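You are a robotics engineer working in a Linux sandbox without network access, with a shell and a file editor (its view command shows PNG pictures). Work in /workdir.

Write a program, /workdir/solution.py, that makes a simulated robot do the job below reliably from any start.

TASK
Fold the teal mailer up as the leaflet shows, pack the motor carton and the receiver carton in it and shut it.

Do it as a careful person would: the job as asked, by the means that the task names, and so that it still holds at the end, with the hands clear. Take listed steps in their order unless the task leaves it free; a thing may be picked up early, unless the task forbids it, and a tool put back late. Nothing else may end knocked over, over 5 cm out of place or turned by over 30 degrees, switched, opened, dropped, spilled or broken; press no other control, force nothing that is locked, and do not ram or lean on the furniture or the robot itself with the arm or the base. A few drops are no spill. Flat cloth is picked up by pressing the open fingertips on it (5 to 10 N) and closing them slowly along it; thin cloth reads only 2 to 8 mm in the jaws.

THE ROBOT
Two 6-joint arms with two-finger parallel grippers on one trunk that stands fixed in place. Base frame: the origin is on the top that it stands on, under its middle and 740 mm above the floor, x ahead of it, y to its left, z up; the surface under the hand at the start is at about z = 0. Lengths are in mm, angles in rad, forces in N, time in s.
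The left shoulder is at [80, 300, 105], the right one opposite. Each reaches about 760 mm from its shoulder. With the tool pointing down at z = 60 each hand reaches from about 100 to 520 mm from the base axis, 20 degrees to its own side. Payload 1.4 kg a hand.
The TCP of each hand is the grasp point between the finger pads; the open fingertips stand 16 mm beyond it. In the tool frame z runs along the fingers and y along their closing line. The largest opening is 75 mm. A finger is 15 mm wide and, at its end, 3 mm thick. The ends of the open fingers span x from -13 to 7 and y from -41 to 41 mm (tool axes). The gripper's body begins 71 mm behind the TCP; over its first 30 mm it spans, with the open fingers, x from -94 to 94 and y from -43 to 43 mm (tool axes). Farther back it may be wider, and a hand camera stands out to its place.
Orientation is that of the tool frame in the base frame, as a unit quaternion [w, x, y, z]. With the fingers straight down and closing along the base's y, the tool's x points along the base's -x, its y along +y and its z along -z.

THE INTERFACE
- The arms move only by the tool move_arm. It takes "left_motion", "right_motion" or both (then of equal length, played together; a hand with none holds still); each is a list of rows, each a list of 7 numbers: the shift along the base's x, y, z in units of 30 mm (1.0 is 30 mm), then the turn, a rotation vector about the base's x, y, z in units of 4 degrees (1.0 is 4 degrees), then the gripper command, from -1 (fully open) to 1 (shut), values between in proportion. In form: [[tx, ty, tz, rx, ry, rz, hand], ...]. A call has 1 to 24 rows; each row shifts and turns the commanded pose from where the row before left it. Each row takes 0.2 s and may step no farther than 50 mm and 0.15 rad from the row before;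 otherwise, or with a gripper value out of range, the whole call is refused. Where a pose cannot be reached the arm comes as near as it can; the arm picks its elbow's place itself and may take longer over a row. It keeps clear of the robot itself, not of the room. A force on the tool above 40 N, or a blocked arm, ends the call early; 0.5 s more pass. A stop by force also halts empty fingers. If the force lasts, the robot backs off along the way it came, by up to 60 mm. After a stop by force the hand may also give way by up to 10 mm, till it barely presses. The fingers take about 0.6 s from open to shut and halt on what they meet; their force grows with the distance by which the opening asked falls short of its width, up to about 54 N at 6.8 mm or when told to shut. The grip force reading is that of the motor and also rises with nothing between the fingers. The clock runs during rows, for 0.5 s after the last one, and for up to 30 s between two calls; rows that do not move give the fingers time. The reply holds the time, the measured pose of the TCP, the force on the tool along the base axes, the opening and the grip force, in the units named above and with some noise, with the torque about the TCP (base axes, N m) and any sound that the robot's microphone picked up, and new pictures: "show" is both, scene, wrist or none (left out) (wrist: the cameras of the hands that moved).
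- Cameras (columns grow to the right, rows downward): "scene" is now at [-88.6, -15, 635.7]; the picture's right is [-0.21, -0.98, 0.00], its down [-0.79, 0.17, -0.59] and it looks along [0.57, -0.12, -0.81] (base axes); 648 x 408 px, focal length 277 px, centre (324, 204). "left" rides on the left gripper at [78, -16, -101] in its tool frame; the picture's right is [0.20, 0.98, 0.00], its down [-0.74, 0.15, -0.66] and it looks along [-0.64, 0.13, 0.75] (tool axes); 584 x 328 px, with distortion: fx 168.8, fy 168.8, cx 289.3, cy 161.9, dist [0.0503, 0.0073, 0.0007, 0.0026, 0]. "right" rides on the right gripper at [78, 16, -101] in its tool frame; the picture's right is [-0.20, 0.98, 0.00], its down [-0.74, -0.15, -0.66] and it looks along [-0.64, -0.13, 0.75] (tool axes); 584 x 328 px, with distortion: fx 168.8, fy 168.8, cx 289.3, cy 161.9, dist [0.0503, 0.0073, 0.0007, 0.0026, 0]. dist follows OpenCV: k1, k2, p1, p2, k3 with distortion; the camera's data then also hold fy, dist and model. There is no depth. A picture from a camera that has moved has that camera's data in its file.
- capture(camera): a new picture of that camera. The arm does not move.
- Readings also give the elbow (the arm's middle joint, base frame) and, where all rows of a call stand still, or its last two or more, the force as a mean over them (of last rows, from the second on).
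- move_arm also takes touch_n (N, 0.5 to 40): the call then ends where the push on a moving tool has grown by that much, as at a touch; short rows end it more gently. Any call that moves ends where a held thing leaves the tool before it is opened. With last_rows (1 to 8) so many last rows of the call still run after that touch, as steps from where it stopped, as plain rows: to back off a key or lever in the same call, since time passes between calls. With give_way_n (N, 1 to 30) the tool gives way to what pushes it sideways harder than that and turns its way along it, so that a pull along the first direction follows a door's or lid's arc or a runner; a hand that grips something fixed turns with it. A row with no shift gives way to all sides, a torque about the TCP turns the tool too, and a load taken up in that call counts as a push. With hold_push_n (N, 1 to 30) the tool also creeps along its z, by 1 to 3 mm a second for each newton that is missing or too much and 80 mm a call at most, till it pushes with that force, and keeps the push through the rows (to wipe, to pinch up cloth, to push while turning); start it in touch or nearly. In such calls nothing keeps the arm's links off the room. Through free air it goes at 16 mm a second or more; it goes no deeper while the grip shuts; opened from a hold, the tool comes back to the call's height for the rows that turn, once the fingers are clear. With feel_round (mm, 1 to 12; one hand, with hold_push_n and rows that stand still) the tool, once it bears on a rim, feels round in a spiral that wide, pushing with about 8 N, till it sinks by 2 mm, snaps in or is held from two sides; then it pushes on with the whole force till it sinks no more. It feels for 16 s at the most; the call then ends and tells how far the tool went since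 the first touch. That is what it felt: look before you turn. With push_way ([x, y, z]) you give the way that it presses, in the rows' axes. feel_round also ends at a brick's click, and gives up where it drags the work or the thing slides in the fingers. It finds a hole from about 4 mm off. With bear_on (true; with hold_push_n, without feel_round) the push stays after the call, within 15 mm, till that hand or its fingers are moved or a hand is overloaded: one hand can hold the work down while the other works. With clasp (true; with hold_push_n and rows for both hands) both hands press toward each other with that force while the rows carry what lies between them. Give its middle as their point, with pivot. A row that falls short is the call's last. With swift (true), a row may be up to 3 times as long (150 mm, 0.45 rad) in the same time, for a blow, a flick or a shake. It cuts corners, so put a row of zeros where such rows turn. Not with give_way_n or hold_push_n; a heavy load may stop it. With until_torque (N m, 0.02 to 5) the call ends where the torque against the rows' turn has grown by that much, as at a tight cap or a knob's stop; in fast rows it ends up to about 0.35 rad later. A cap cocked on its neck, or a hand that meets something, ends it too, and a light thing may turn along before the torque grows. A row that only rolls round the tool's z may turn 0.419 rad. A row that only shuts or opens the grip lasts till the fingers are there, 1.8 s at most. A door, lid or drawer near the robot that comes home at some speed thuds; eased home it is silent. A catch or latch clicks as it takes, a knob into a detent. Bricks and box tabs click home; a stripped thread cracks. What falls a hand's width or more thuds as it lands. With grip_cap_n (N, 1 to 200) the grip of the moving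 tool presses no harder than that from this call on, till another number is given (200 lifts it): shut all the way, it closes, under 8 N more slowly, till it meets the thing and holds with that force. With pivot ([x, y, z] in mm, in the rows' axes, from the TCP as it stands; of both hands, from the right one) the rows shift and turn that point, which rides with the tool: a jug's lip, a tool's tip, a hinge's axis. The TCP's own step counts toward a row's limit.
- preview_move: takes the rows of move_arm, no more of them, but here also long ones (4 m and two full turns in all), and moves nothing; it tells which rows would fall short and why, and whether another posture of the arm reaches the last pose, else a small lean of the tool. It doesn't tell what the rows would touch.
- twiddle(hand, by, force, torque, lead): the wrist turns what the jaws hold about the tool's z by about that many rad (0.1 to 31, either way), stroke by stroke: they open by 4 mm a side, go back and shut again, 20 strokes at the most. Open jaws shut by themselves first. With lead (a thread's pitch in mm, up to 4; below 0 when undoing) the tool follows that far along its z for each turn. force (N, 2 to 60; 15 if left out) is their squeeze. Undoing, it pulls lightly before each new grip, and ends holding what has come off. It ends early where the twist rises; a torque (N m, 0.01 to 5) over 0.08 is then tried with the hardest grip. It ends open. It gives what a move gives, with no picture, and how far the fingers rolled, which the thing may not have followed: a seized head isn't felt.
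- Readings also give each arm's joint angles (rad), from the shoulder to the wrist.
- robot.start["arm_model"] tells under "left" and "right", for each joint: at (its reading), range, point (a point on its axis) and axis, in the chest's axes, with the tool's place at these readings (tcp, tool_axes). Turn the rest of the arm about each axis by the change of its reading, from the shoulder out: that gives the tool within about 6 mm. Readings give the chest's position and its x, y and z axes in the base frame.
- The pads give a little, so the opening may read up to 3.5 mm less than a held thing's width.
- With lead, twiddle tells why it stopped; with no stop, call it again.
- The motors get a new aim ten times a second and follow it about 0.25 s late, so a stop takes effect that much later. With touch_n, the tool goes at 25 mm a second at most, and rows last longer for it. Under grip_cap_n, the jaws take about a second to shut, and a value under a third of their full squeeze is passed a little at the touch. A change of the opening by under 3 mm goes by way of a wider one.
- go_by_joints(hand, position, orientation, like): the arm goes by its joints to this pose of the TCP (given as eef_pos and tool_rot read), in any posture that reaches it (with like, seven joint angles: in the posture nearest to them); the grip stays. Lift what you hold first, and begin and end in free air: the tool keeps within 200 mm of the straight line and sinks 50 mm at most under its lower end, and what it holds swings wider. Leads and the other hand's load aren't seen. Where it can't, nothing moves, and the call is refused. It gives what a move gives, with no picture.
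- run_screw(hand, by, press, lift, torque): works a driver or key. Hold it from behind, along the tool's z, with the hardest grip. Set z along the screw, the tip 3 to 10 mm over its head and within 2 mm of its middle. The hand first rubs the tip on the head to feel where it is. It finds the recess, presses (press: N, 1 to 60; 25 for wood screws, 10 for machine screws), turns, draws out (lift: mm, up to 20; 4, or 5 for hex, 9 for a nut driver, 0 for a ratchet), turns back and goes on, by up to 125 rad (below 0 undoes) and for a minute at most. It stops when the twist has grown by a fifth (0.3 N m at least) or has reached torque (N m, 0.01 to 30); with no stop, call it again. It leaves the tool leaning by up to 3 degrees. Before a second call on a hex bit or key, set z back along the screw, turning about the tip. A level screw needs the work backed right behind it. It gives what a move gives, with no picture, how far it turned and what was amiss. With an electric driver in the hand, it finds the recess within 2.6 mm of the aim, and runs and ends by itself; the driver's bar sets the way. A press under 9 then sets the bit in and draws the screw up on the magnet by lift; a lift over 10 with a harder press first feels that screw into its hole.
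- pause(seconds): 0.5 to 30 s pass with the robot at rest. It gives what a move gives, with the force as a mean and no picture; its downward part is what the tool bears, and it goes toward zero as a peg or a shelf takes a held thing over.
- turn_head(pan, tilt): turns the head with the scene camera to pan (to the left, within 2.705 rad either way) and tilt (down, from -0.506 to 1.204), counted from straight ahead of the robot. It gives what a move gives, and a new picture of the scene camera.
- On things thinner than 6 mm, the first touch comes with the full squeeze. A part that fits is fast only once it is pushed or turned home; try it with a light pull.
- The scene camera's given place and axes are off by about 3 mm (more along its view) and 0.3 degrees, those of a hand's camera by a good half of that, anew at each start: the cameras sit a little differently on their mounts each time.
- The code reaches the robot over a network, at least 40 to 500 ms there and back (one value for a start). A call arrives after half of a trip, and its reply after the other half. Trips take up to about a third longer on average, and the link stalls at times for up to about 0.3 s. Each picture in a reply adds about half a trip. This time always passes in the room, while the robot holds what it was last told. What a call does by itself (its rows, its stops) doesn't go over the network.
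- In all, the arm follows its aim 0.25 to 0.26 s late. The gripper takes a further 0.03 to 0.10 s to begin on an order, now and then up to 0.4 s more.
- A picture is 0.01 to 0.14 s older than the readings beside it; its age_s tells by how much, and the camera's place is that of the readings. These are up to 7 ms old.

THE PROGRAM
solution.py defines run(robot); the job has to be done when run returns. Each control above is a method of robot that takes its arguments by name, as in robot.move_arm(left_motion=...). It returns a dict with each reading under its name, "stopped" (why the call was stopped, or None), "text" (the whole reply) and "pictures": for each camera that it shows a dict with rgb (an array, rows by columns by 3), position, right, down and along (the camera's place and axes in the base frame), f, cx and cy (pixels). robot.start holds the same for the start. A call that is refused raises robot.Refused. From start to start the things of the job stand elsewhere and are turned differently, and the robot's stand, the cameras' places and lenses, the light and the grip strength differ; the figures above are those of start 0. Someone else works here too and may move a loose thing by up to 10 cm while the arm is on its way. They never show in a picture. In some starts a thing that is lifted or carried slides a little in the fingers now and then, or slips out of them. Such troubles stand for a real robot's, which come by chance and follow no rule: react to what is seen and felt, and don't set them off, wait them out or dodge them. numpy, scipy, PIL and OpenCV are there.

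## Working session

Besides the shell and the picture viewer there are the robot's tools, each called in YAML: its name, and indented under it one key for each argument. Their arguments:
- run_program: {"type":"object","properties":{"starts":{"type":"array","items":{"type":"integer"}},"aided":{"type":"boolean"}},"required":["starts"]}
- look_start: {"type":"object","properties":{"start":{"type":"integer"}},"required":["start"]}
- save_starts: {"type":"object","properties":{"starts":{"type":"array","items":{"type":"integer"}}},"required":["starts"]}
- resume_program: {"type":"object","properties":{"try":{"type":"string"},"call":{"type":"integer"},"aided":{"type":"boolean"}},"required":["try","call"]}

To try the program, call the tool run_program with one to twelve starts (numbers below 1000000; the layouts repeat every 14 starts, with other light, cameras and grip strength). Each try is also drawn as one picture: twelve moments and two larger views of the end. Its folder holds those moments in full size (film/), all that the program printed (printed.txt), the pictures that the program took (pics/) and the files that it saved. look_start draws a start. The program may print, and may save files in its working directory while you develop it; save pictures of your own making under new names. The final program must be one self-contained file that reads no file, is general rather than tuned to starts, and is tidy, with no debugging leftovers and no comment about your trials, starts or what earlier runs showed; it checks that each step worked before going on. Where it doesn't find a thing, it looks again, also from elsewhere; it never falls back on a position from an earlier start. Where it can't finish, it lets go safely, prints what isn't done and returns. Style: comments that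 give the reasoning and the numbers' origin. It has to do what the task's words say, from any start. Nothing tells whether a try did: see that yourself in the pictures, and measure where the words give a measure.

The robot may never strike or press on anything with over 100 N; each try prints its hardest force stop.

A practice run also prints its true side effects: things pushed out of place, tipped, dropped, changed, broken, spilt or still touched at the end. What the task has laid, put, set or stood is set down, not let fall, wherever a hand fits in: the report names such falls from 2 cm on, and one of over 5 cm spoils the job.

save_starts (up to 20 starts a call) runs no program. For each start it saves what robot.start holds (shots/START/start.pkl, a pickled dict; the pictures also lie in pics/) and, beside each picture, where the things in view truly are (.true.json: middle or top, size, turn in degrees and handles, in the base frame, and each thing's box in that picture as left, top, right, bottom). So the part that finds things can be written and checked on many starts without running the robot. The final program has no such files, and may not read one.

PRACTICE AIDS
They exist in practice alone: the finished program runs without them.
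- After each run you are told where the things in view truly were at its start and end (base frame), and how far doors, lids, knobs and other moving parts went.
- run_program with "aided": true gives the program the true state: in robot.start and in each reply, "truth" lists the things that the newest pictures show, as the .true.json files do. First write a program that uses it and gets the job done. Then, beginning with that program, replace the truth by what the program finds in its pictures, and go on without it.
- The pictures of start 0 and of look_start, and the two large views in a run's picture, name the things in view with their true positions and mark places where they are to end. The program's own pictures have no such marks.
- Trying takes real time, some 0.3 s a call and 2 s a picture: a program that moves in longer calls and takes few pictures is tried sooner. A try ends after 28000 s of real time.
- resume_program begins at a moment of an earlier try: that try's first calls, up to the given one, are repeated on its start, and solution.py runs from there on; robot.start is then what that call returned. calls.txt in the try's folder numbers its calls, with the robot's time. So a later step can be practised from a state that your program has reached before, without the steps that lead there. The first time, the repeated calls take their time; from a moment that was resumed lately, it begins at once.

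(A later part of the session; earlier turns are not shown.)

```bash
cd /workdir/dev; cat ops.py; cat m1.py; cat m2.py; cat l.sh mk.sh
```

```text
def arc(hinge,r,a,off=0):
    """point at distance r along a panel that has turned by a from the direction +1, off toward its outside"""
    return np.array([hinge+r*cosd(a)+off*sind(a),1.5+r*sind(a)-off*cosd(a)])
def ramp(a,xs,ys): return np.array([np.interp(a,xs,y) for y in np.array(ys,float).T]) if np.ndim(ys)>1 else np.interp(a,xs,ys)
HOME=(235,-20,0); QUARTER=(245,-40,90)
STATION=dict(left=(256,-70,-13),right=(254,-8,8))
class Job:
    def __init__(s,H): s.H=H; s.held=False
    def f(s,h,spin=0): return Frame(s.H.place+[0,0,spin],h)
    def park(s,hands=HANDS,width=0):
        s.H.go({h:Frame(HOME,h).way((-20,235,110),(150,20,10),width) for h in hands})
    def press(s,f,h,p,pose,N,high=70):
        H=s.H
        H.go({h:[f.way((p[0],p[1],high),pose,0),f.way((p[0],p[1],14),pose,0)]},step=25)
        H.go({h:[f.way((p[0],p[1],4),pose,0),f.way((p[0],p[1],4),pose,0,(0,0,-N))]},step=6,rest=1)
    def release(s,h,high=70):
        g=s.H.goal[h]; s.H.go({h:[Way(force=(0,0,0)),Way(g.tip*[1,1,0]+[0,0,high])]},step=20)
    def stroke(s,spin,shift,r=92,u=10,N=7,step=6,mu=0.5):
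        H=s.H; c0=s.f('left').point([u,0,0])
        def pos(h,k):
            a=90*SIGN[h]+spin*(k-.5); return c0+k*np.r_[shift,0]+r*np.array([cosd(a),sind(a),0])
        def at(h,k,z,F=0,drag=0):
            p=pos(h,k); w=Frame((p[0],p[1],0),h).way((0,0,z),(180,16,0),0,(0,0,-F))
            w.force=w.force+drag*F*unit(pos(h,k+.01)-p); return w
        H.go({h:at(h,0,30) for h in HANDS})
        H.go({h:[at(h,0,8),at(h,0,4,N)] for h in HANDS},step=12,rest=1)
        H.go({h:[at(h,k,4,N,mu) for k in np.linspace(0,1,7)[1:]] for h in HANDS},step=step,rest=1)
        H.go({h:[at(h,1,4),at(h,1,30)] for h in HANDS},step=15)
    def drag(s,goal):
        H=s.H
        for _ in range(8):
            left=wrap(goal[2]-H.place[2]); d=np.array(goal[:2])-H.place[:2]; H.report()
            if abs(left)<8 and np.linalg.norm(d)<15: return
            n=max(1,abs(left)/45)
            s.stroke(np.clip(left/0.8,-70,70),d/n)
    def flick(s,h,f,hinge,length,u,top,crease=0.19,push=14):
        """f: a frame whose +v points from the hinge to the free edge"""
        H=s.H; edge=hinge+length; lift=crease/length*1000
        W=lambda v,z,F=(0,0,0):f.way((u,v+1,z),(180,0,0),0,F)
        H.go({h:[W(edge+14,60),W(edge+12,8)]},step=25)
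        H.go({h:[W(edge+10,0,(0,0,-4)),W(edge,0,(0,-2,-4)),W(edge,0,(0,-push,-4))]},step=4,rest=1)
        def A(a): T=lift*min(1,a/18); return W(*arc(hinge,length,a,1.5),(0,-push*cosd(a)-T*sind(a),-push*sind(a)+T*cosd(a)))
        H.go({h:[A(a) for a in np.linspace(0,top,7)]},step=3)
        H.go({h:[A(top*.6),W(*arc(hinge,length,top*.5,1.5),(0,-3,0)),W(edge+15,25)]},step=10)
    def front_wall(s,h='right',peak=160):
        H=s.H; o=OTHER[h]; f=s.f(h,-90); g=s.f(o,-90)
        if not s.held: s.press(g,o,(0,20),(180,25,0),14)
        H.go({o:Way(force=(0,0,-27))}); s.flick(h,f,49,60.5,-20,34)
        f=s.f(h,-90); a0=H.angles()['front']
        if a0<6: raise GiveUp('flick')
        R=lambda a:(180,ramp(a,[30,100,160],[55,45,25]),0)
        def W(a,off=3,F=0):
            v,z=arc(49,48,a,off)
            return f.way((-22,v,max(z,3.5)),R(a),0,np.array([0,-sind(a),cosd(a)])*F)
        H.go({h:[f.way((-22,125,25),R(0),0),f.way((-22,120,3.5),R(0),0,(0,0,-1))]},step=12,rest=1)
        H.go({h:f.way((-22,97,3.5),R(0),0,(0,-3,-1))},step=5,rest=1)
        for b0,b1 in ((10,60),(60,90),(90,120),(120,135),(135,150),(150,165)):
            H.go({h:[W(a,F=3) for a in np.linspace(b0,b1,int((b1-b0)/7)+1)]},step=12,rest=1)
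        H.look()
        H.go({h:[W(a) for a in np.linspace(165,60,8)]+[Way(W(60,20).tip+[0,0,50])]},step=20)
        s.release(o); s.park(); H.report()
    def swing(s,h,goal):
        H=s.H; a=H.angles()['front']; f=s.f(h); p0=H.place.copy()
        u,z=arc(49,35,a); R=attitude(90 if h=='left' else 90)
        W=lambda f,dz,w:f.way((-u if w else -49,25,z+dz),attitude(90,0,10),w)
        H.go({h:[W(f,60,40),W(f,0,40)]},step=20)
        H.go({h:W(f,0,0)},step=3,rest=3)
        d=np.array(goal)-p0; d[2]=wrap(d[2])
        H.go({h:[W(Frame(p0+k*d,h),0,0) for k in np.linspace(0,1,8)]},step=15,rest=1)
        H.go({h:Way(width=40)},rest=3); H.go({h:W(Frame(goal,h),60,40)}); H.report()
    def back_wall(s,h,peak=162):
        H=s.H; f=s.f(h); o=OTHER[h]; g=s.f(o)
        s.press(g,o,(-8,55),(90,0,33),18,90)
        H.go({h:[f.way((222,130,60),(180,64,5),0),f.way((222,105,-25),(180,64,0),0),f.way((222,35,-38),(180,64,0),0)]},step=25)
        def W(a):
            u,z=arc(49,173,a,ramp(a,[0,60,90,130],[30,20,8,3]))
            return f.way((u,ramp(a,[60,90],[35,42]),z),(180,ramp(a,[0,20,90,150],[64,68,55,30]),ramp(a,[80,120],[0,-10])),0)
        def P(a,F=0,off=3):
            u,z=arc(49,46,a,off); return f.way((u,35,z),(180,35,-5),0,(-F*sind(a),0,F*cosd(a)))
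        H.go({h:[W(a) for a in np.linspace(0,76,10)]},step=25,rest=1); H.look()
        H.go({h:[W(a) for a in np.linspace(76,32,6)]},step=25)
        s.release(o,40); H.go({o:g.way((0,137,50),(180,28,0),0)}); s.press(g,o,(0,137),(180,28,0),20,40)
        H.go({h:[W(a) for a in np.linspace(32,130,13)]},step=25,rest=1); H.look()
        H.go({h:[P(130,2,6),P(140,4)]},step=15,rest=1)
        H.go({h:[P(150,6),P(peak,12)]},step=6,rest=1); H.look()
        H.go({h:[P(a) for a in np.linspace(150,85,6)]+[P(85,0,15),Way(P(85,0,15).tip+f.axes@[20,130,20])]},step=20)
        s.release(o); s.park()
    def grip_way(s,f,a,w,dz=0,N=0):
        return f.way(fold((-84,48,1.5),front=a)+[0,0,dz],(90,a-90,17),w,(0,0,-N))
    def hold_front(s,h,N=10,goal=None,upright=90):
        H=s.H; f=s.f(h); a=s.angle('front'); goal=goal or STATION[OTHER[h]]
        H.go({h:[s.grip_way(f,a,36,60),s.grip_way(f,a,36)]},step=25)
        H.go({h:s.grip_way(f,a,0)},rest=2); f=Frame(goal,h); a=upright or a; s.grip=(f,a)
        H.go({h:[s.grip_way(f,a,0),s.grip_way(f,a,0,0,N)]},step=15,rest=1); H.look()
    def let_go(s,h):
        H=s.H; H.go({h:[Way(force=(0,0,0)),Way(width=36),Way(width=36),Way(H.goal[h].tip+[0,0,60])]},step=25)
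    def angle(s,n):
        return s.H.angles()[n] if s.H.sim else {short(k):t['now'] for k,t in s.H.truth.items() if 'now' in t and k.startswith('teal')}[n]
    def back_ear(s,h,peak=172):
        H=s.H; f=s.f(h); a=s.angle('back')
        def W(e,R,F=0):
            A=dict(ear=e,back=min(a,83)+F*ramp(e,[0,90,150],[3,0,-8]))
            return f.way(fold((49+22,79.7+34,-4),**A),R,0,spin(**A)@[0,0,F])
        out=lambda w,d:Way(w.tip+f.axes@d,w.R,0,(0,0,0))
        R=leaning(195,104,56)
        H.go({h:[out(W(-35,R),[0,50,40]),W(-35,R)]},step=25)
        H.go({h:[W(e,R,1.7*(e>0)) for e in np.linspace(-20,112,9)]+[W(50,R),out(W(40,R),[0,60,30])]},step=14)
        R=leaning(80,116,48)
        H.go({h:[out(W(28,R),[-20,75,35]),out(W(28,R),[-12,28,8])]},step=25)
        H.go({h:[W(e,R,1.7*(e>45)) for e in np.linspace(28,peak,13)]},step=12,rest=1); H.look()
        H.go({h:[W(e,R) for e in np.linspace(peak-15,80,5)]+[out(W(80,R),[-10,45,15])]},step=20)
    def front_ear(s,h,peak=158):
        H=s.H; f=s.f(h); a=s.angle('front')
        def W(e,r=33,F=0):
            A=dict(ear=e,front=a)
            return f.way(fold((-82,79.7+r,-4),**A),leaning(92,84,46),0,spin(**A)@[0,0,F])
        H.go({h:[Way(W(0).tip+f.axes@[0,45,10],W(0).R,0),Way(W(-50).tip+f.axes@[-5,30,10]),W(-50)]},step=25)
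        H.go({h:[W(e,F=1.7*(e>0)) for e in np.linspace(-35,peak,15)]},step=12,rest=1); H.look()
        H.go({h:[W(e) for e in np.linspace(peak-15,70,6)]+[Way(W(70).tip+f.axes@[0,60,30])]},step=20)
    def right_back(s,h,peak=98):
        H=s.H; f=s.f(h); a0=s.angle('back')
        def W(a,out=0):
            u,z=arc(49,112,a,5)
            return f.way((u,84+out,z),(180,62,6),0)
        H.go({h:[W(a0,90),W(a0-18,80),W(a0-18)]},step=25)
        H.go({h:[W(a) for a in np.linspace(a0-18,peak,5)]},step=12,rest=1); H.look()
        H.go({h:[W(72),W(70,80),W(90,100)]},step=20); H.look()
    def side(s,h,u=-10,pitch=26):
        H=s.H; o=OTHER[h]; f=s.f(h); g,a=s.grip
        up=s.grip_way(g,a,0); T=turn_deg(g.axes[:,0],8*SIGN[h]); c=g.point((0,83,0)); up=Way(c+T@(up.tip-c)+[0,0,2],T@up.R,0,(0,0,0))
        H.go({o:up,h:f.way((u,232,40),(180,48,0),0)},step=25)
        H.go({h:[f.way((u,228,7),(180,48,0),0),f.way((u,194,6),(180,48,0),0)]},step=14); H.look()
        def A(b,F=0): return f.way(fold((u,194,-4-17*sind(max(42-b,0))),outer=b),(180,ramp(b,[15,90],[48,60]),ramp(b,[10,60],[0,pitch])),0,spin(outer=b)@[0,0,F])
        H.go({o:[s.grip_way(g,a,0),s.grip_way(g,a,0,0,12)],h:A(14)},step=12,rest=1)
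        H.go({h:[A(b,1) for b in np.linspace(14,94,9)]},step=18,rest=1); H.look(); f=s.f(h)
        def N(t,w=None,F=0):
            p=fold((u,198,-.5),inner=max(t-90,min(t/2,7)),top=t-max(t-90,min(t/2,7)),outer=90)
            roll=ramp(t,[30,45,70,90,120,150,170],[60,56,42,33,20,6,0])
            if w is None: w=min(OPEN,(85.5-p[1])/cosd(roll)) if t>45 else OPEN
            return f.way(p,(180,roll,pitch),w,(0,0,-F),finger=(0,-1,1))
        H.go({h:[N(5,w) for w in np.linspace(0,75,11)]},step=12)
        H.go({h:[N(t,F=2.2*sind(t)) for t in (15,30,45,60,72,84,96,108,120)]},step=8,rest=1); H.look()
        s.let_go(o); s.park([o])
        H.go({h:[N(t,F=F) for t,F in ((130,3),(140,4),(150,5),(155,5))]},step=5,rest=2); H.look()
        s.seat(h,s.f(h),u,pitch)
    def seat(s,h,f,u,pitch):
        H=s.H; P=(180,0,pitch)
        for w in(9.1,8.7,9.5):
            H.go({h:f.way((u,80,17),P,w,(0,0,0))},step=3,rest=2); t=H.reading.get('text',''); log('grip',H.reading.get(h+'_grip_force'))
            H.go({h:[f.way((u,80,15),P,w,(0,0,-6)),f.way((u,80,7),P,w,(0,0,-8))]},step=2.5,rest=1); t+=H.reading.get('text',''); log('grip',H.reading.get(h+'_grip_force'))
            H.go({h:Way(force=(0,0,0))},rest=1); v=f.local(H.tip(h))[1]
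            if 'click' in t or H.sim: break
            H.go({h:[Way(width=15),f.way((u,80,24),P,15)]},step=8)
        else: raise GiveUp('no click')
        H.go({h:[Way(width=30),Way(width=30),f.way((u-10,v,80),P,30)]},step=20)
        s.park([h]); H.look()
CREASE=dict(front=((-49,0),(0,1,0)),back=((49,0),(0,-1,0)),lid=((110,0),(0,-1,0)),tuck=((203.5,0),(0,-1,0)),ear=((0,79.7),(1,0,0)),outer=((0,83.3),(1,0,0)),top=((0,144.3),(1,0,0)),inner=((0,151),(1,0,0)),wing=((0,71.4),(1,0,0)))
def fold(p,**angles):
    for n,a in angles.items():
        c=np.array([*CREASE[n][0],1.5]); p=c+turn_deg(CREASE[n][1],a)@(p-c)
    return p
def leaning(cam,toward,angle): return turn_deg([-sind(toward),cosd(toward),0],angle)@attitude(cam)
def axes(z,x):
    z=unit(z); x=unit(np.array(x,float)-z*(z@x)); return np.array([x,np.cross(z,x),z]).T
def spin(**angles):
    R=np.eye(3)
    for n,a in angles.items(): R=turn_deg(CREASE[n][1],a)@R
    return R
def reseat(s,h,w=9.1,u=-15):
    H=s.H; f=s.f(h)
    H.go({h:[f.way((u-10,78,85),(180,0,15),36),f.way((u,78,28),(180,0,15),36)]},step=20)
    H.go({h:f.way((u,80,28),(180,0,15),w)},step=5,rest=3)
    H.go({h:[f.way((u,80,26),(180,0,15),w,(0,0,-6)),f.way((u,80,12),(180,0,15),w,(0,0,-8))]},step=2.5,rest=1); log('grip',H.reading.get(h+'_grip_force'))
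    H.go({h:Way(force=(0,0,0))},rest=1); t=f.local(H.tip(h))
    H.go({h:[Way(width=30),Way(width=30),f.way((u-10,t[1],80),(180,0,15),30)]},step=20); s.park([h])
def side_on(tilt): return axes((-sind(tilt),-cosd(tilt),0),(-1,0,0))
def tuck(s,h,peak=170,tilt=55,hold=24,b=85,l=10):
    H=s.H; f=s.f(h); o=OTHER[h]; g=s.f(o); b0=s.angle('back'); l0=s.angle('lid'); r=46
    def G(w,b=b0,l=l0,out=0):
        A=dict(lid=l,back=b)
        return g.way(fold((152+out*sind(hold),63+out*cosd(hold),1.5),**A),spin(**A)@side_on(hold),w)
    A=dict(lid=l,back=b)
    def W(a,out=0,w=None,behind=0):
        off=1.5+3*max(cosd(a),0); n=r*sind(a)-off*cosd(a); F=0
        if w is None:
            w=60 if a<100 else min(60,n+ramp(a,[100,130],[12,1.5])); F=3.3*(behind==0)
        return f.way(fold((203.5+r*cosd(a)+off*sind(a)+out,10+out,1.5+n-behind+ramp(a,[0,30,90,130],[0,12,8,0])),**A),spin(**A)@side_on(tilt),w,spin(**A)@[-F*sind(a),0,F*max(cosd(a),0)],finger=(-1,0,0))
    H.go({o:[G(55,out=80),G(55)]},step=25)
    H.go({o:G(0)},rest=2)
    H.go({o:G(0,b,l)},step=12,rest=1)
    H.go({h:[Way(W(0,behind=20).tip+f.axes@[0,110,0],W(0).R,60),W(0,behind=20)]},step=25)
    H.go({h:[W(a) for a in np.linspace(0,110,10)]},step=12,rest=1); H.look()
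    H.go({h:[W(a) for a in np.linspace(110,peak,8)]},step=8,rest=2); H.look()
    H.go({h:[W(a,w=72) for a in np.linspace(peak-20,85,4)]+[W(85,out=20,w=72),Way(W(85,out=20,w=72).tip+f.axes@[0,110,0])]},step=15)
    H.go({o:[G(0,75,3),G(55,75,3),G(55,75,3),G(55,75,3,80)]},step=15)
def wing(s,h,peak=165,b=90,tilt=24):
    H=s.H; f=s.f(h); r=40; b0=s.angle('back')
    def W(a,b=b,out=0,w=None):
        off=1.5+3*max(cosd(a),0); n=r*sind(a)-off*cosd(a)
        F=0
        if w is None: w=60 if a<100 else min(60,n+ramp(a,[100,130],[12,1.5])); F=2.4*(b>80)
        return f.way(fold((154,71.4+r*cosd(a)+off*sind(a)+out,1.5+n+ramp(a,[0,30,90,130],[0,8,5,0])),back=b),spin(back=90)@side_on(tilt),w,(-F*max(cosd(a),0),-F*sind(a),0),finger=(-1,0,0))
    H.go({h:[W(0,b0-12,60),W(0,b0-12)]},step=25)
    H.go({h:[W(0,x) for x in np.linspace(b0-12,b,4)]+[W(a) for a in np.linspace(0,100,9)]},step=12,rest=1)
    H.go({h:[W(a) for a in np.linspace(100,peak,8)]},step=8,rest=2); H.look()
    H.go({h:[W(a,w=72) for a in np.linspace(peak-20,85,4)]+[W(85,out=70,w=72)]},step=15)
Job.reseat=reseat; Job.tuck=tuck; Job.wing=wing
TRAY=dict(lid=0,front=82,back=64,**{s+n:90 for s in 'LR' for n in('fe','be','out','top','in')})
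TRAY=dict(lid=0,front=86,back=83,**{s+n:90 for s in 'LR' for n in('fe','be','out','top','in')})
def shut(s,h,back=89,v=15,lean=18):
    H=s.H; f=s.f(h); o=OTHER[h]; g=s.f(o); b0=s.angle('back'); l0=s.angle('lid')
    P=(180,24,12)
    H.go({o:[g.way((-10,95,95),P,0),g.way((-5,81,72),P,0)]},step=25)
    H.go({o:[g.way((-5,81,64),P,0),g.way((-5,81,64),P,0,(0,0,-14))]},step=5,rest=1)
    def W(l,b=back,w=OPEN,F=0,out=0,up=0):
        A=dict(lid=l,back=b); p=fold((110+62,v,-1-out),**A)+[0,0,up]
        return f.way(p,(90,0,lean),w,spin(**A)@[0,0,F],finger=(1,0,0))
    def gap(l,t):
        p=fold((172,v,-1),lid=l,back=back); a,b=(fold((203.5+r,v,0),tuck=t,lid=l,back=back) for r in(0,55))
        return p[0]-(a+(b-a)*(p[2]-a[2])/(b[2]-a[2]))[0]
    w0=W(l0,b0,out=9,up=45)
    H.go({h:[Way(w0.tip+f.axes@[0,120,0],w0.R,OPEN),w0,W(l0,b0,out=9)]},step=25)
    H.go({h:[W(l0,b0)]+[W(l,F=2.5) for l in np.linspace(8,40,5)]},step=12,rest=1); H.look()
    H.go({h:[W(40,w=w,F=2.5) for w in np.linspace(OPEN,gap(40,113),5)]},step=12,rest=1); H.look()
    H.go({h:[W(l,w=gap(l,113),F=2.5) for l in np.linspace(40,68,8)]},step=5,rest=1); H.look()
    H.go({h:[W(68,w=60,F=2.5)]*2+[W(l,w=60,F=3) for l in np.linspace(68,91,5)]+[W(91,w=60,F=10)]},step=5,rest=2); H.look()
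    H.go({h:[W(91,w=60),W(91,w=60,up=50)]},step=8); H.look(); H.go({h:W(91,w=60,up=110)}); s.release(o,110); s.park(); H.look()
Job.shut=shut
def flaps(J):
    J.hold_front('right',2,(240,-50,8),86); J.let_go('right'); J.park(); J.t0=J.H.reading['t']
    J.tuck('right'); J.park(); J.t1=J.H.reading['t']
    J.hold_front('left',10,(245,-10,-12),90); J.wing('right'); J.park(['right']); J.let_go('left'); J.park()
    J.hold_front('right',10,(245,-60,6),90); J.wing('left'); J.park(['left']); J.let_go('right'); J.park(); J.t2=J.H.reading['t']
    J.shut('right')
def run(robot):
    H=DevHands(robot,DQ6,('051_start6',152)); J=Job(H)
    try:
        H.look(); flaps(J); H.look()
    except GiveUp as e: log('GIVEUP',e)
def test():
    S=Sim(place=(255,21,15),edge=400,angles=TRAY); H=DevHands(S); J=Job(H)
    try:
        J.park(); flaps(J)
    except GiveUp as e: log('GIVEUP',e)
    S.film(np.linspace(J.t2+4,J.t2+22,12),[(100,10)],c=(250,-60,110),sc=1.1,hide=('left',))
def walls(J):
    J.back_wall('right'); J.t0=J.H.reading['t']
    J.hold_front('left'); J.back_ear('right'); J.front_ear('right'); J.park(['right']); J.let_go('left'); J.park()
    J.hold_front('right'); J.back_ear('left'); J.front_ear('left'); J.right_back('left'); J.side('left')
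    J.hold_front('left'); J.right_back('right'); J.side('right')
def run(robot):
    H=DevHands(robot,DQ6,('050_start6',131)); J=Job(H)
    try:
        J.grip=(Frame(STATION['right'],'left'),90); H.look(); J.side('right')
    except GiveUp as e: log('GIVEUP',e)
def test():
    S=Sim(place=HOME,edge=400,angles=dict(front=84)); H=DevHands(S); J=Job(H)
    try:
        J.park(); walls(J)
    except GiveUp as e: log('GIVEUP',e)
    S.film(np.linspace(J.t0+2,J.t0+54,12),[(150,30)],c=(280,-40,110),sc=0.8)
#!/bin/bash
# latest run: log and montage.  l.sh [pattern] [cols] [scale] [tail]
R=$(ls -d /workdir/runs/* | tail -1); echo $R; cat $R/log.txt
if [ -n "$1" ]; then python3 /workdir/dev/mont.py /workdir/tmp/m.png ${2:-3} ${3:-0.8} $(ls $R/pics/*.png | grep -E "$1" | tail -${4:-9}); fi
#!/bin/bash
cd /workdir/dev; cat "$@" > /workdir/solution.py; python3 -m py_compile /workdir/solution.py
```

View /workdir/tmp/m.png

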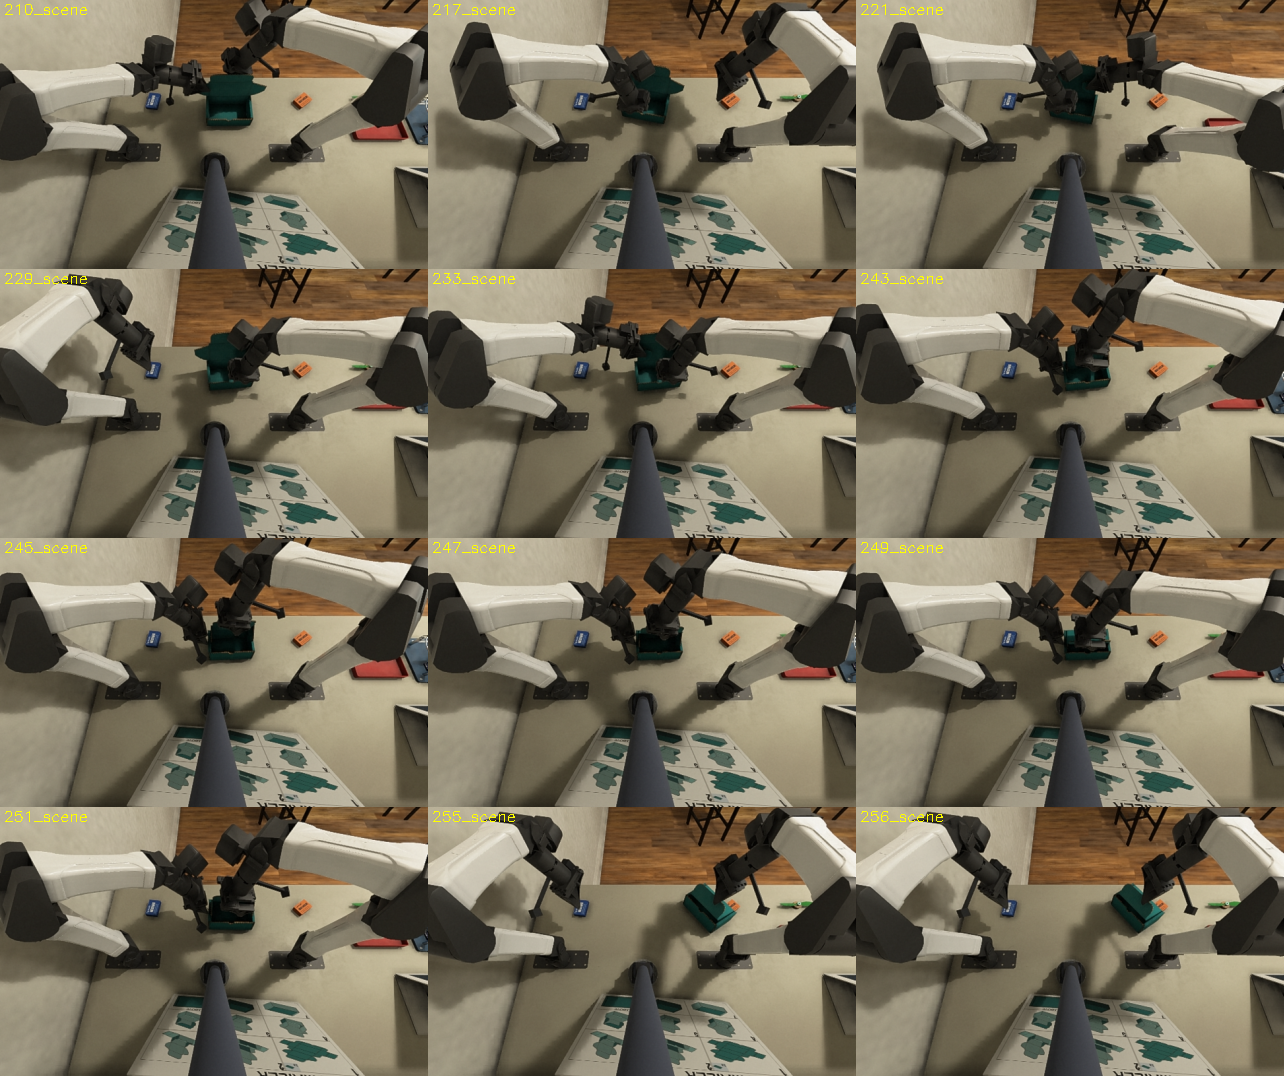

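```bash
cd /workdir/dev; ls ../runs/052_start6/pics | head -40; ls ../runs/052_start6/film; head -60 ../runs/052_start6/log.txt; cat mont.py
```

```text
194_scene.json
194_scene.png
195_scene.json
195_scene.png
199_scene.json
199_scene.png
208_scene.json
208_scene.png
210_scene.json
210_scene.png
217_scene.json
217_scene.png
221_scene.json
221_scene.png
229_scene.json
229_scene.png
233_scene.json
233_scene.png
243_scene.json
243_scene.png
245_scene.json
245_scene.png
247_scene.json
247_scene.png
249_scene.json
249_scene.png
251_scene.json
251_scene.png
255_scene.json
255_scene.png
256_scene.json
256_scene.png
00_329s.png
01_370s.png
02_377s.png
03_408s.png
04_412s.png
05_445s.png
06_466s.png
07_503s.png
08_507s.png
09_516s.png
10_527s.png
11_528s.png
     [255.  21.  15.] tilt 0 back=83 Lbe=89 Lin=99 Lout=90 Ltop=80 Rfe=89 Rin=99 Rout=90 Rtop=80 
#154 t381.5 r [-53.5  46.   34.8] err [-3.  -2.  -1.6] F [0.3 0.4 0.9] w 36.0
     [255.  21.  15.] tilt 0 front=88 Rbe=89 Rwing=3 
#155 t383.3 r [-50.8  46.1  34.1] err [-2.3 -2.4 -2.3] F [0.1 0.6 1.4] w 2.4
     [253.  21.  15.] tilt 0  
#156 t385.7 r [-49.8  47.   33.6] err [-2.9  2.4 -2.8] F [ 0.1  0.  -0.5] w 2.4
     [236. -54.   8.] tilt 1  
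#158 t388.8 r [-47.7  45.5  98.2] err [-0.7  0.9  1.8] F [ 0.5 -0.5 -1.7] w 36.4
     [236. -54.   8.] tilt 0  
#159 t392.1 l [ 15.5 270.3 109.2] err [-1.1  1.  -0.8] F [-0.1 -0.4 -0.7] w 0.0
#159 t392.1 r [-49.8 195.4 110. ] err [-1.  -0.7  0. ] F [0.5 0.5 1. ] w 0.0
#160 t396.1 l [ 60.1  62.6 101.5] err [-1.3 -0.4 -2.2] F [0.  1.3 0.5] w 55.1
#161 t398.1 l [ 64.4  62.2 101. ] err [-1.3 -0.2 -2.7] F [0.1 1.4 0.7] w 2.4
     [233. -55.   9.] tilt 0  
#162 t399.8 l [ 51.   63.5 106.2] err [-2.  -1.2  2.1] F [ 0.8 -0.9 -0.7] w 2.4
     [234. -56.   8.] tilt 3 lid=8 
#163 t404.2 r [ 98.3   7.2 205.7] err [-1.4 -1.3 -0.3] F [0.1 0.4 0.7] w 60.2
     [233. -56.   8.] tilt 2 back=85 
#164 t408.0 r [ 69.6   0.1 152.3] err [22.4 -8.4 13. ] F [-2.  -0.4 -4.9] w 52.4
     [216. -51.  -1.] tilt 0 back=91 Lwing=6 tuck=24 
     [216. -51.  -1.] tilt 0  
#166 t411.8 r [ 71.8   5.3 112.1] err [ 6.9 -1.4  1.9] F [-0.7 -0.1 -1. ] w 10.5
     [218. -52.   1.] tilt 0 lid=5 tuck=11 
     [218. -52.   1.] tilt 0  
#168 t417.2 r [ 48.3 136.9 178.2] err [ 0.5 -0.8 -1.3] F [-0.1  1.   3. ] w 71.7
     [224. -55.   4.] tilt 0 Lwing=3 tuck=10 
#169 t420.9 l [ 60.2 140.5 133.3] err [ 0.7 -0.4 -0. ] F [-0.   0.7  0.7] w 55.1
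     [242. -51.   2.] tilt 0 Lwing=1 lid=-0 
#170 t424.3 l [-19.2 266.6 111.2] err [-1.5 -0.2  1.2] F [ 0.3 -0.2 -0.3] w 0.0
#170 t424.3 r [-34.4 201.4 109.4] err [-0.3 -1.5 -0.6] F [0.6 1.1 2.6] w 0.0
     [242. -51.   2.] tilt 0  
#171 t428.0 l [-50.9  48.3  37.2] err [-0.3  0.3  0.7] F [ 0.3 -0.4 -0.6] w 36.0
#172 t429.8 l [-48.3  48.3  36.4] err [-0.6  0.5 -0.1] F [ 0.2 -0.3 -0.3] w 2.4
     [240. -50.   3.] tilt 0  
#173 t432.4 l [-45.5  50.8  35.1] err [-0.2  1.  -1.4] F [-0.4  0.1 -9. ] w 2.4
     [241. -11. -12.] tilt 0  
#175 t436.9 r [100.  110.4 103.2] err [-3.1 -1.  -0.6] F [0.2 1.8 1.3] w 59.2
#176 t441.1 r [ 34.2  63.3 107.3] err [ 0.6 -1.8  0.8] F [-0.2 -0.2  0.8] w 51.3
     [240. -11. -13.] tilt 2 front=91 lid=2 Rwing=109 
#177 t444.2 r [ 42.8  34.9 104.5] err [-1.3  0.8 -2. ] F [ 0.2 -1.1 -0. ] w 13.6
     [241. -10. -12.] tilt 0 front=89 lid=-2 Rwing=166 
     [241. -10. -12.] tilt 0  
#179 t448.2 r [ 39.2 148.2 105.5] err [-2.   0.8 -1. ] F [0.5 0.6 1.4] w 72.1
     [240. -10. -12.] tilt 0 Rwing=91 
#180 t451.4 r [ 30.9 243.8 111.3] err [ 0.2 -0.6  1.3] F [ 0.1 -0.1 -0.8] w 0.0
     [240. -10. -13.] tilt 0  
#181 t454.2 l [-44.9  49.4  95.4] err [-0.8  0.4 -1.1] F [0.  0.1 0.8] w 35.4
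     [240. -10. -12.] tilt 0  
#182 t457.6 l [-73.  215.4 110.7] err [-1.8  0.5  0.7] F [ 0.4 -0.1  0.4] w 0.0
#182 t457.6 r [ 27.2 244.2 111.4] err [ 0.7 -0.7  1.4] F [ 0.1 -0.1 -0.8] w 0.0
#183 t461.0 r [-58.5  52.2  35.1] err [-2.4  0.2 -1.4] F [0.3 0.1 0.9] w 36.0
     [245.  -4.  -9.] tilt 0  
#184 t462.8 r [-49.8  52.8  34.3] err [-2.2  0.2 -2.2] F [0.2 0.3 1.5] w 2.4
     [239.  -5. -12.] tilt 0  
#185 t465.7 r [-50.7  55.2  32.6] err [-2.2  3.2 -3.9] F [-0.2  0.2 -7.4] w 2.4
     [244. -56.   6.] tilt 0  
#187 t470.2 l [104.3 113.3 101.9] err [-0.2  1.  -1.8] F [ 0.3 -1.  -0.2] w 59.8
     [243. -57.   6.] tilt 0  
#188 t474.5 l [ 34.8  64.2 108.2] err [ 0.3 -0.9  1.7] F [ 0.2 -3.7 -1.6] w 52.0
     [242. -56.   7.] tilt 0 Lwing=99 lid=-0 
import cv2,numpy as np,sys,glob
# usage: mont.py out cols scale files...
out=sys.argv[1]; cols=int(sys.argv[2]); sc=float(sys.argv[3]); fs=sys.argv[4:]
ims=[]
for f in fs:
    im=cv2.imread(f); im=cv2.resize(im,None,fx=sc,fy=sc,interpolation=cv2.INTER_CUBIC if sc>1 else cv2.INTER_AREA)
    cv2.putText(im,f.split('/')[-1][:-4],(3,14),0,0.5,(0,255,255),1); ims.append(im)
h=max(i.shape[0] for i in ims); w=max(i.shape[1] for i in ims)
rows=(len(ims)+cols-1)//cols
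M=np.zeros((rows*h,cols*w,3),np.uint8)
for k,im in enumerate(ims): M[k//cols*h:k//cols*h+im.shape[0],k%cols*w:k%cols*w+im.shape[1]]=im
cv2.imwrite(out,M)
```

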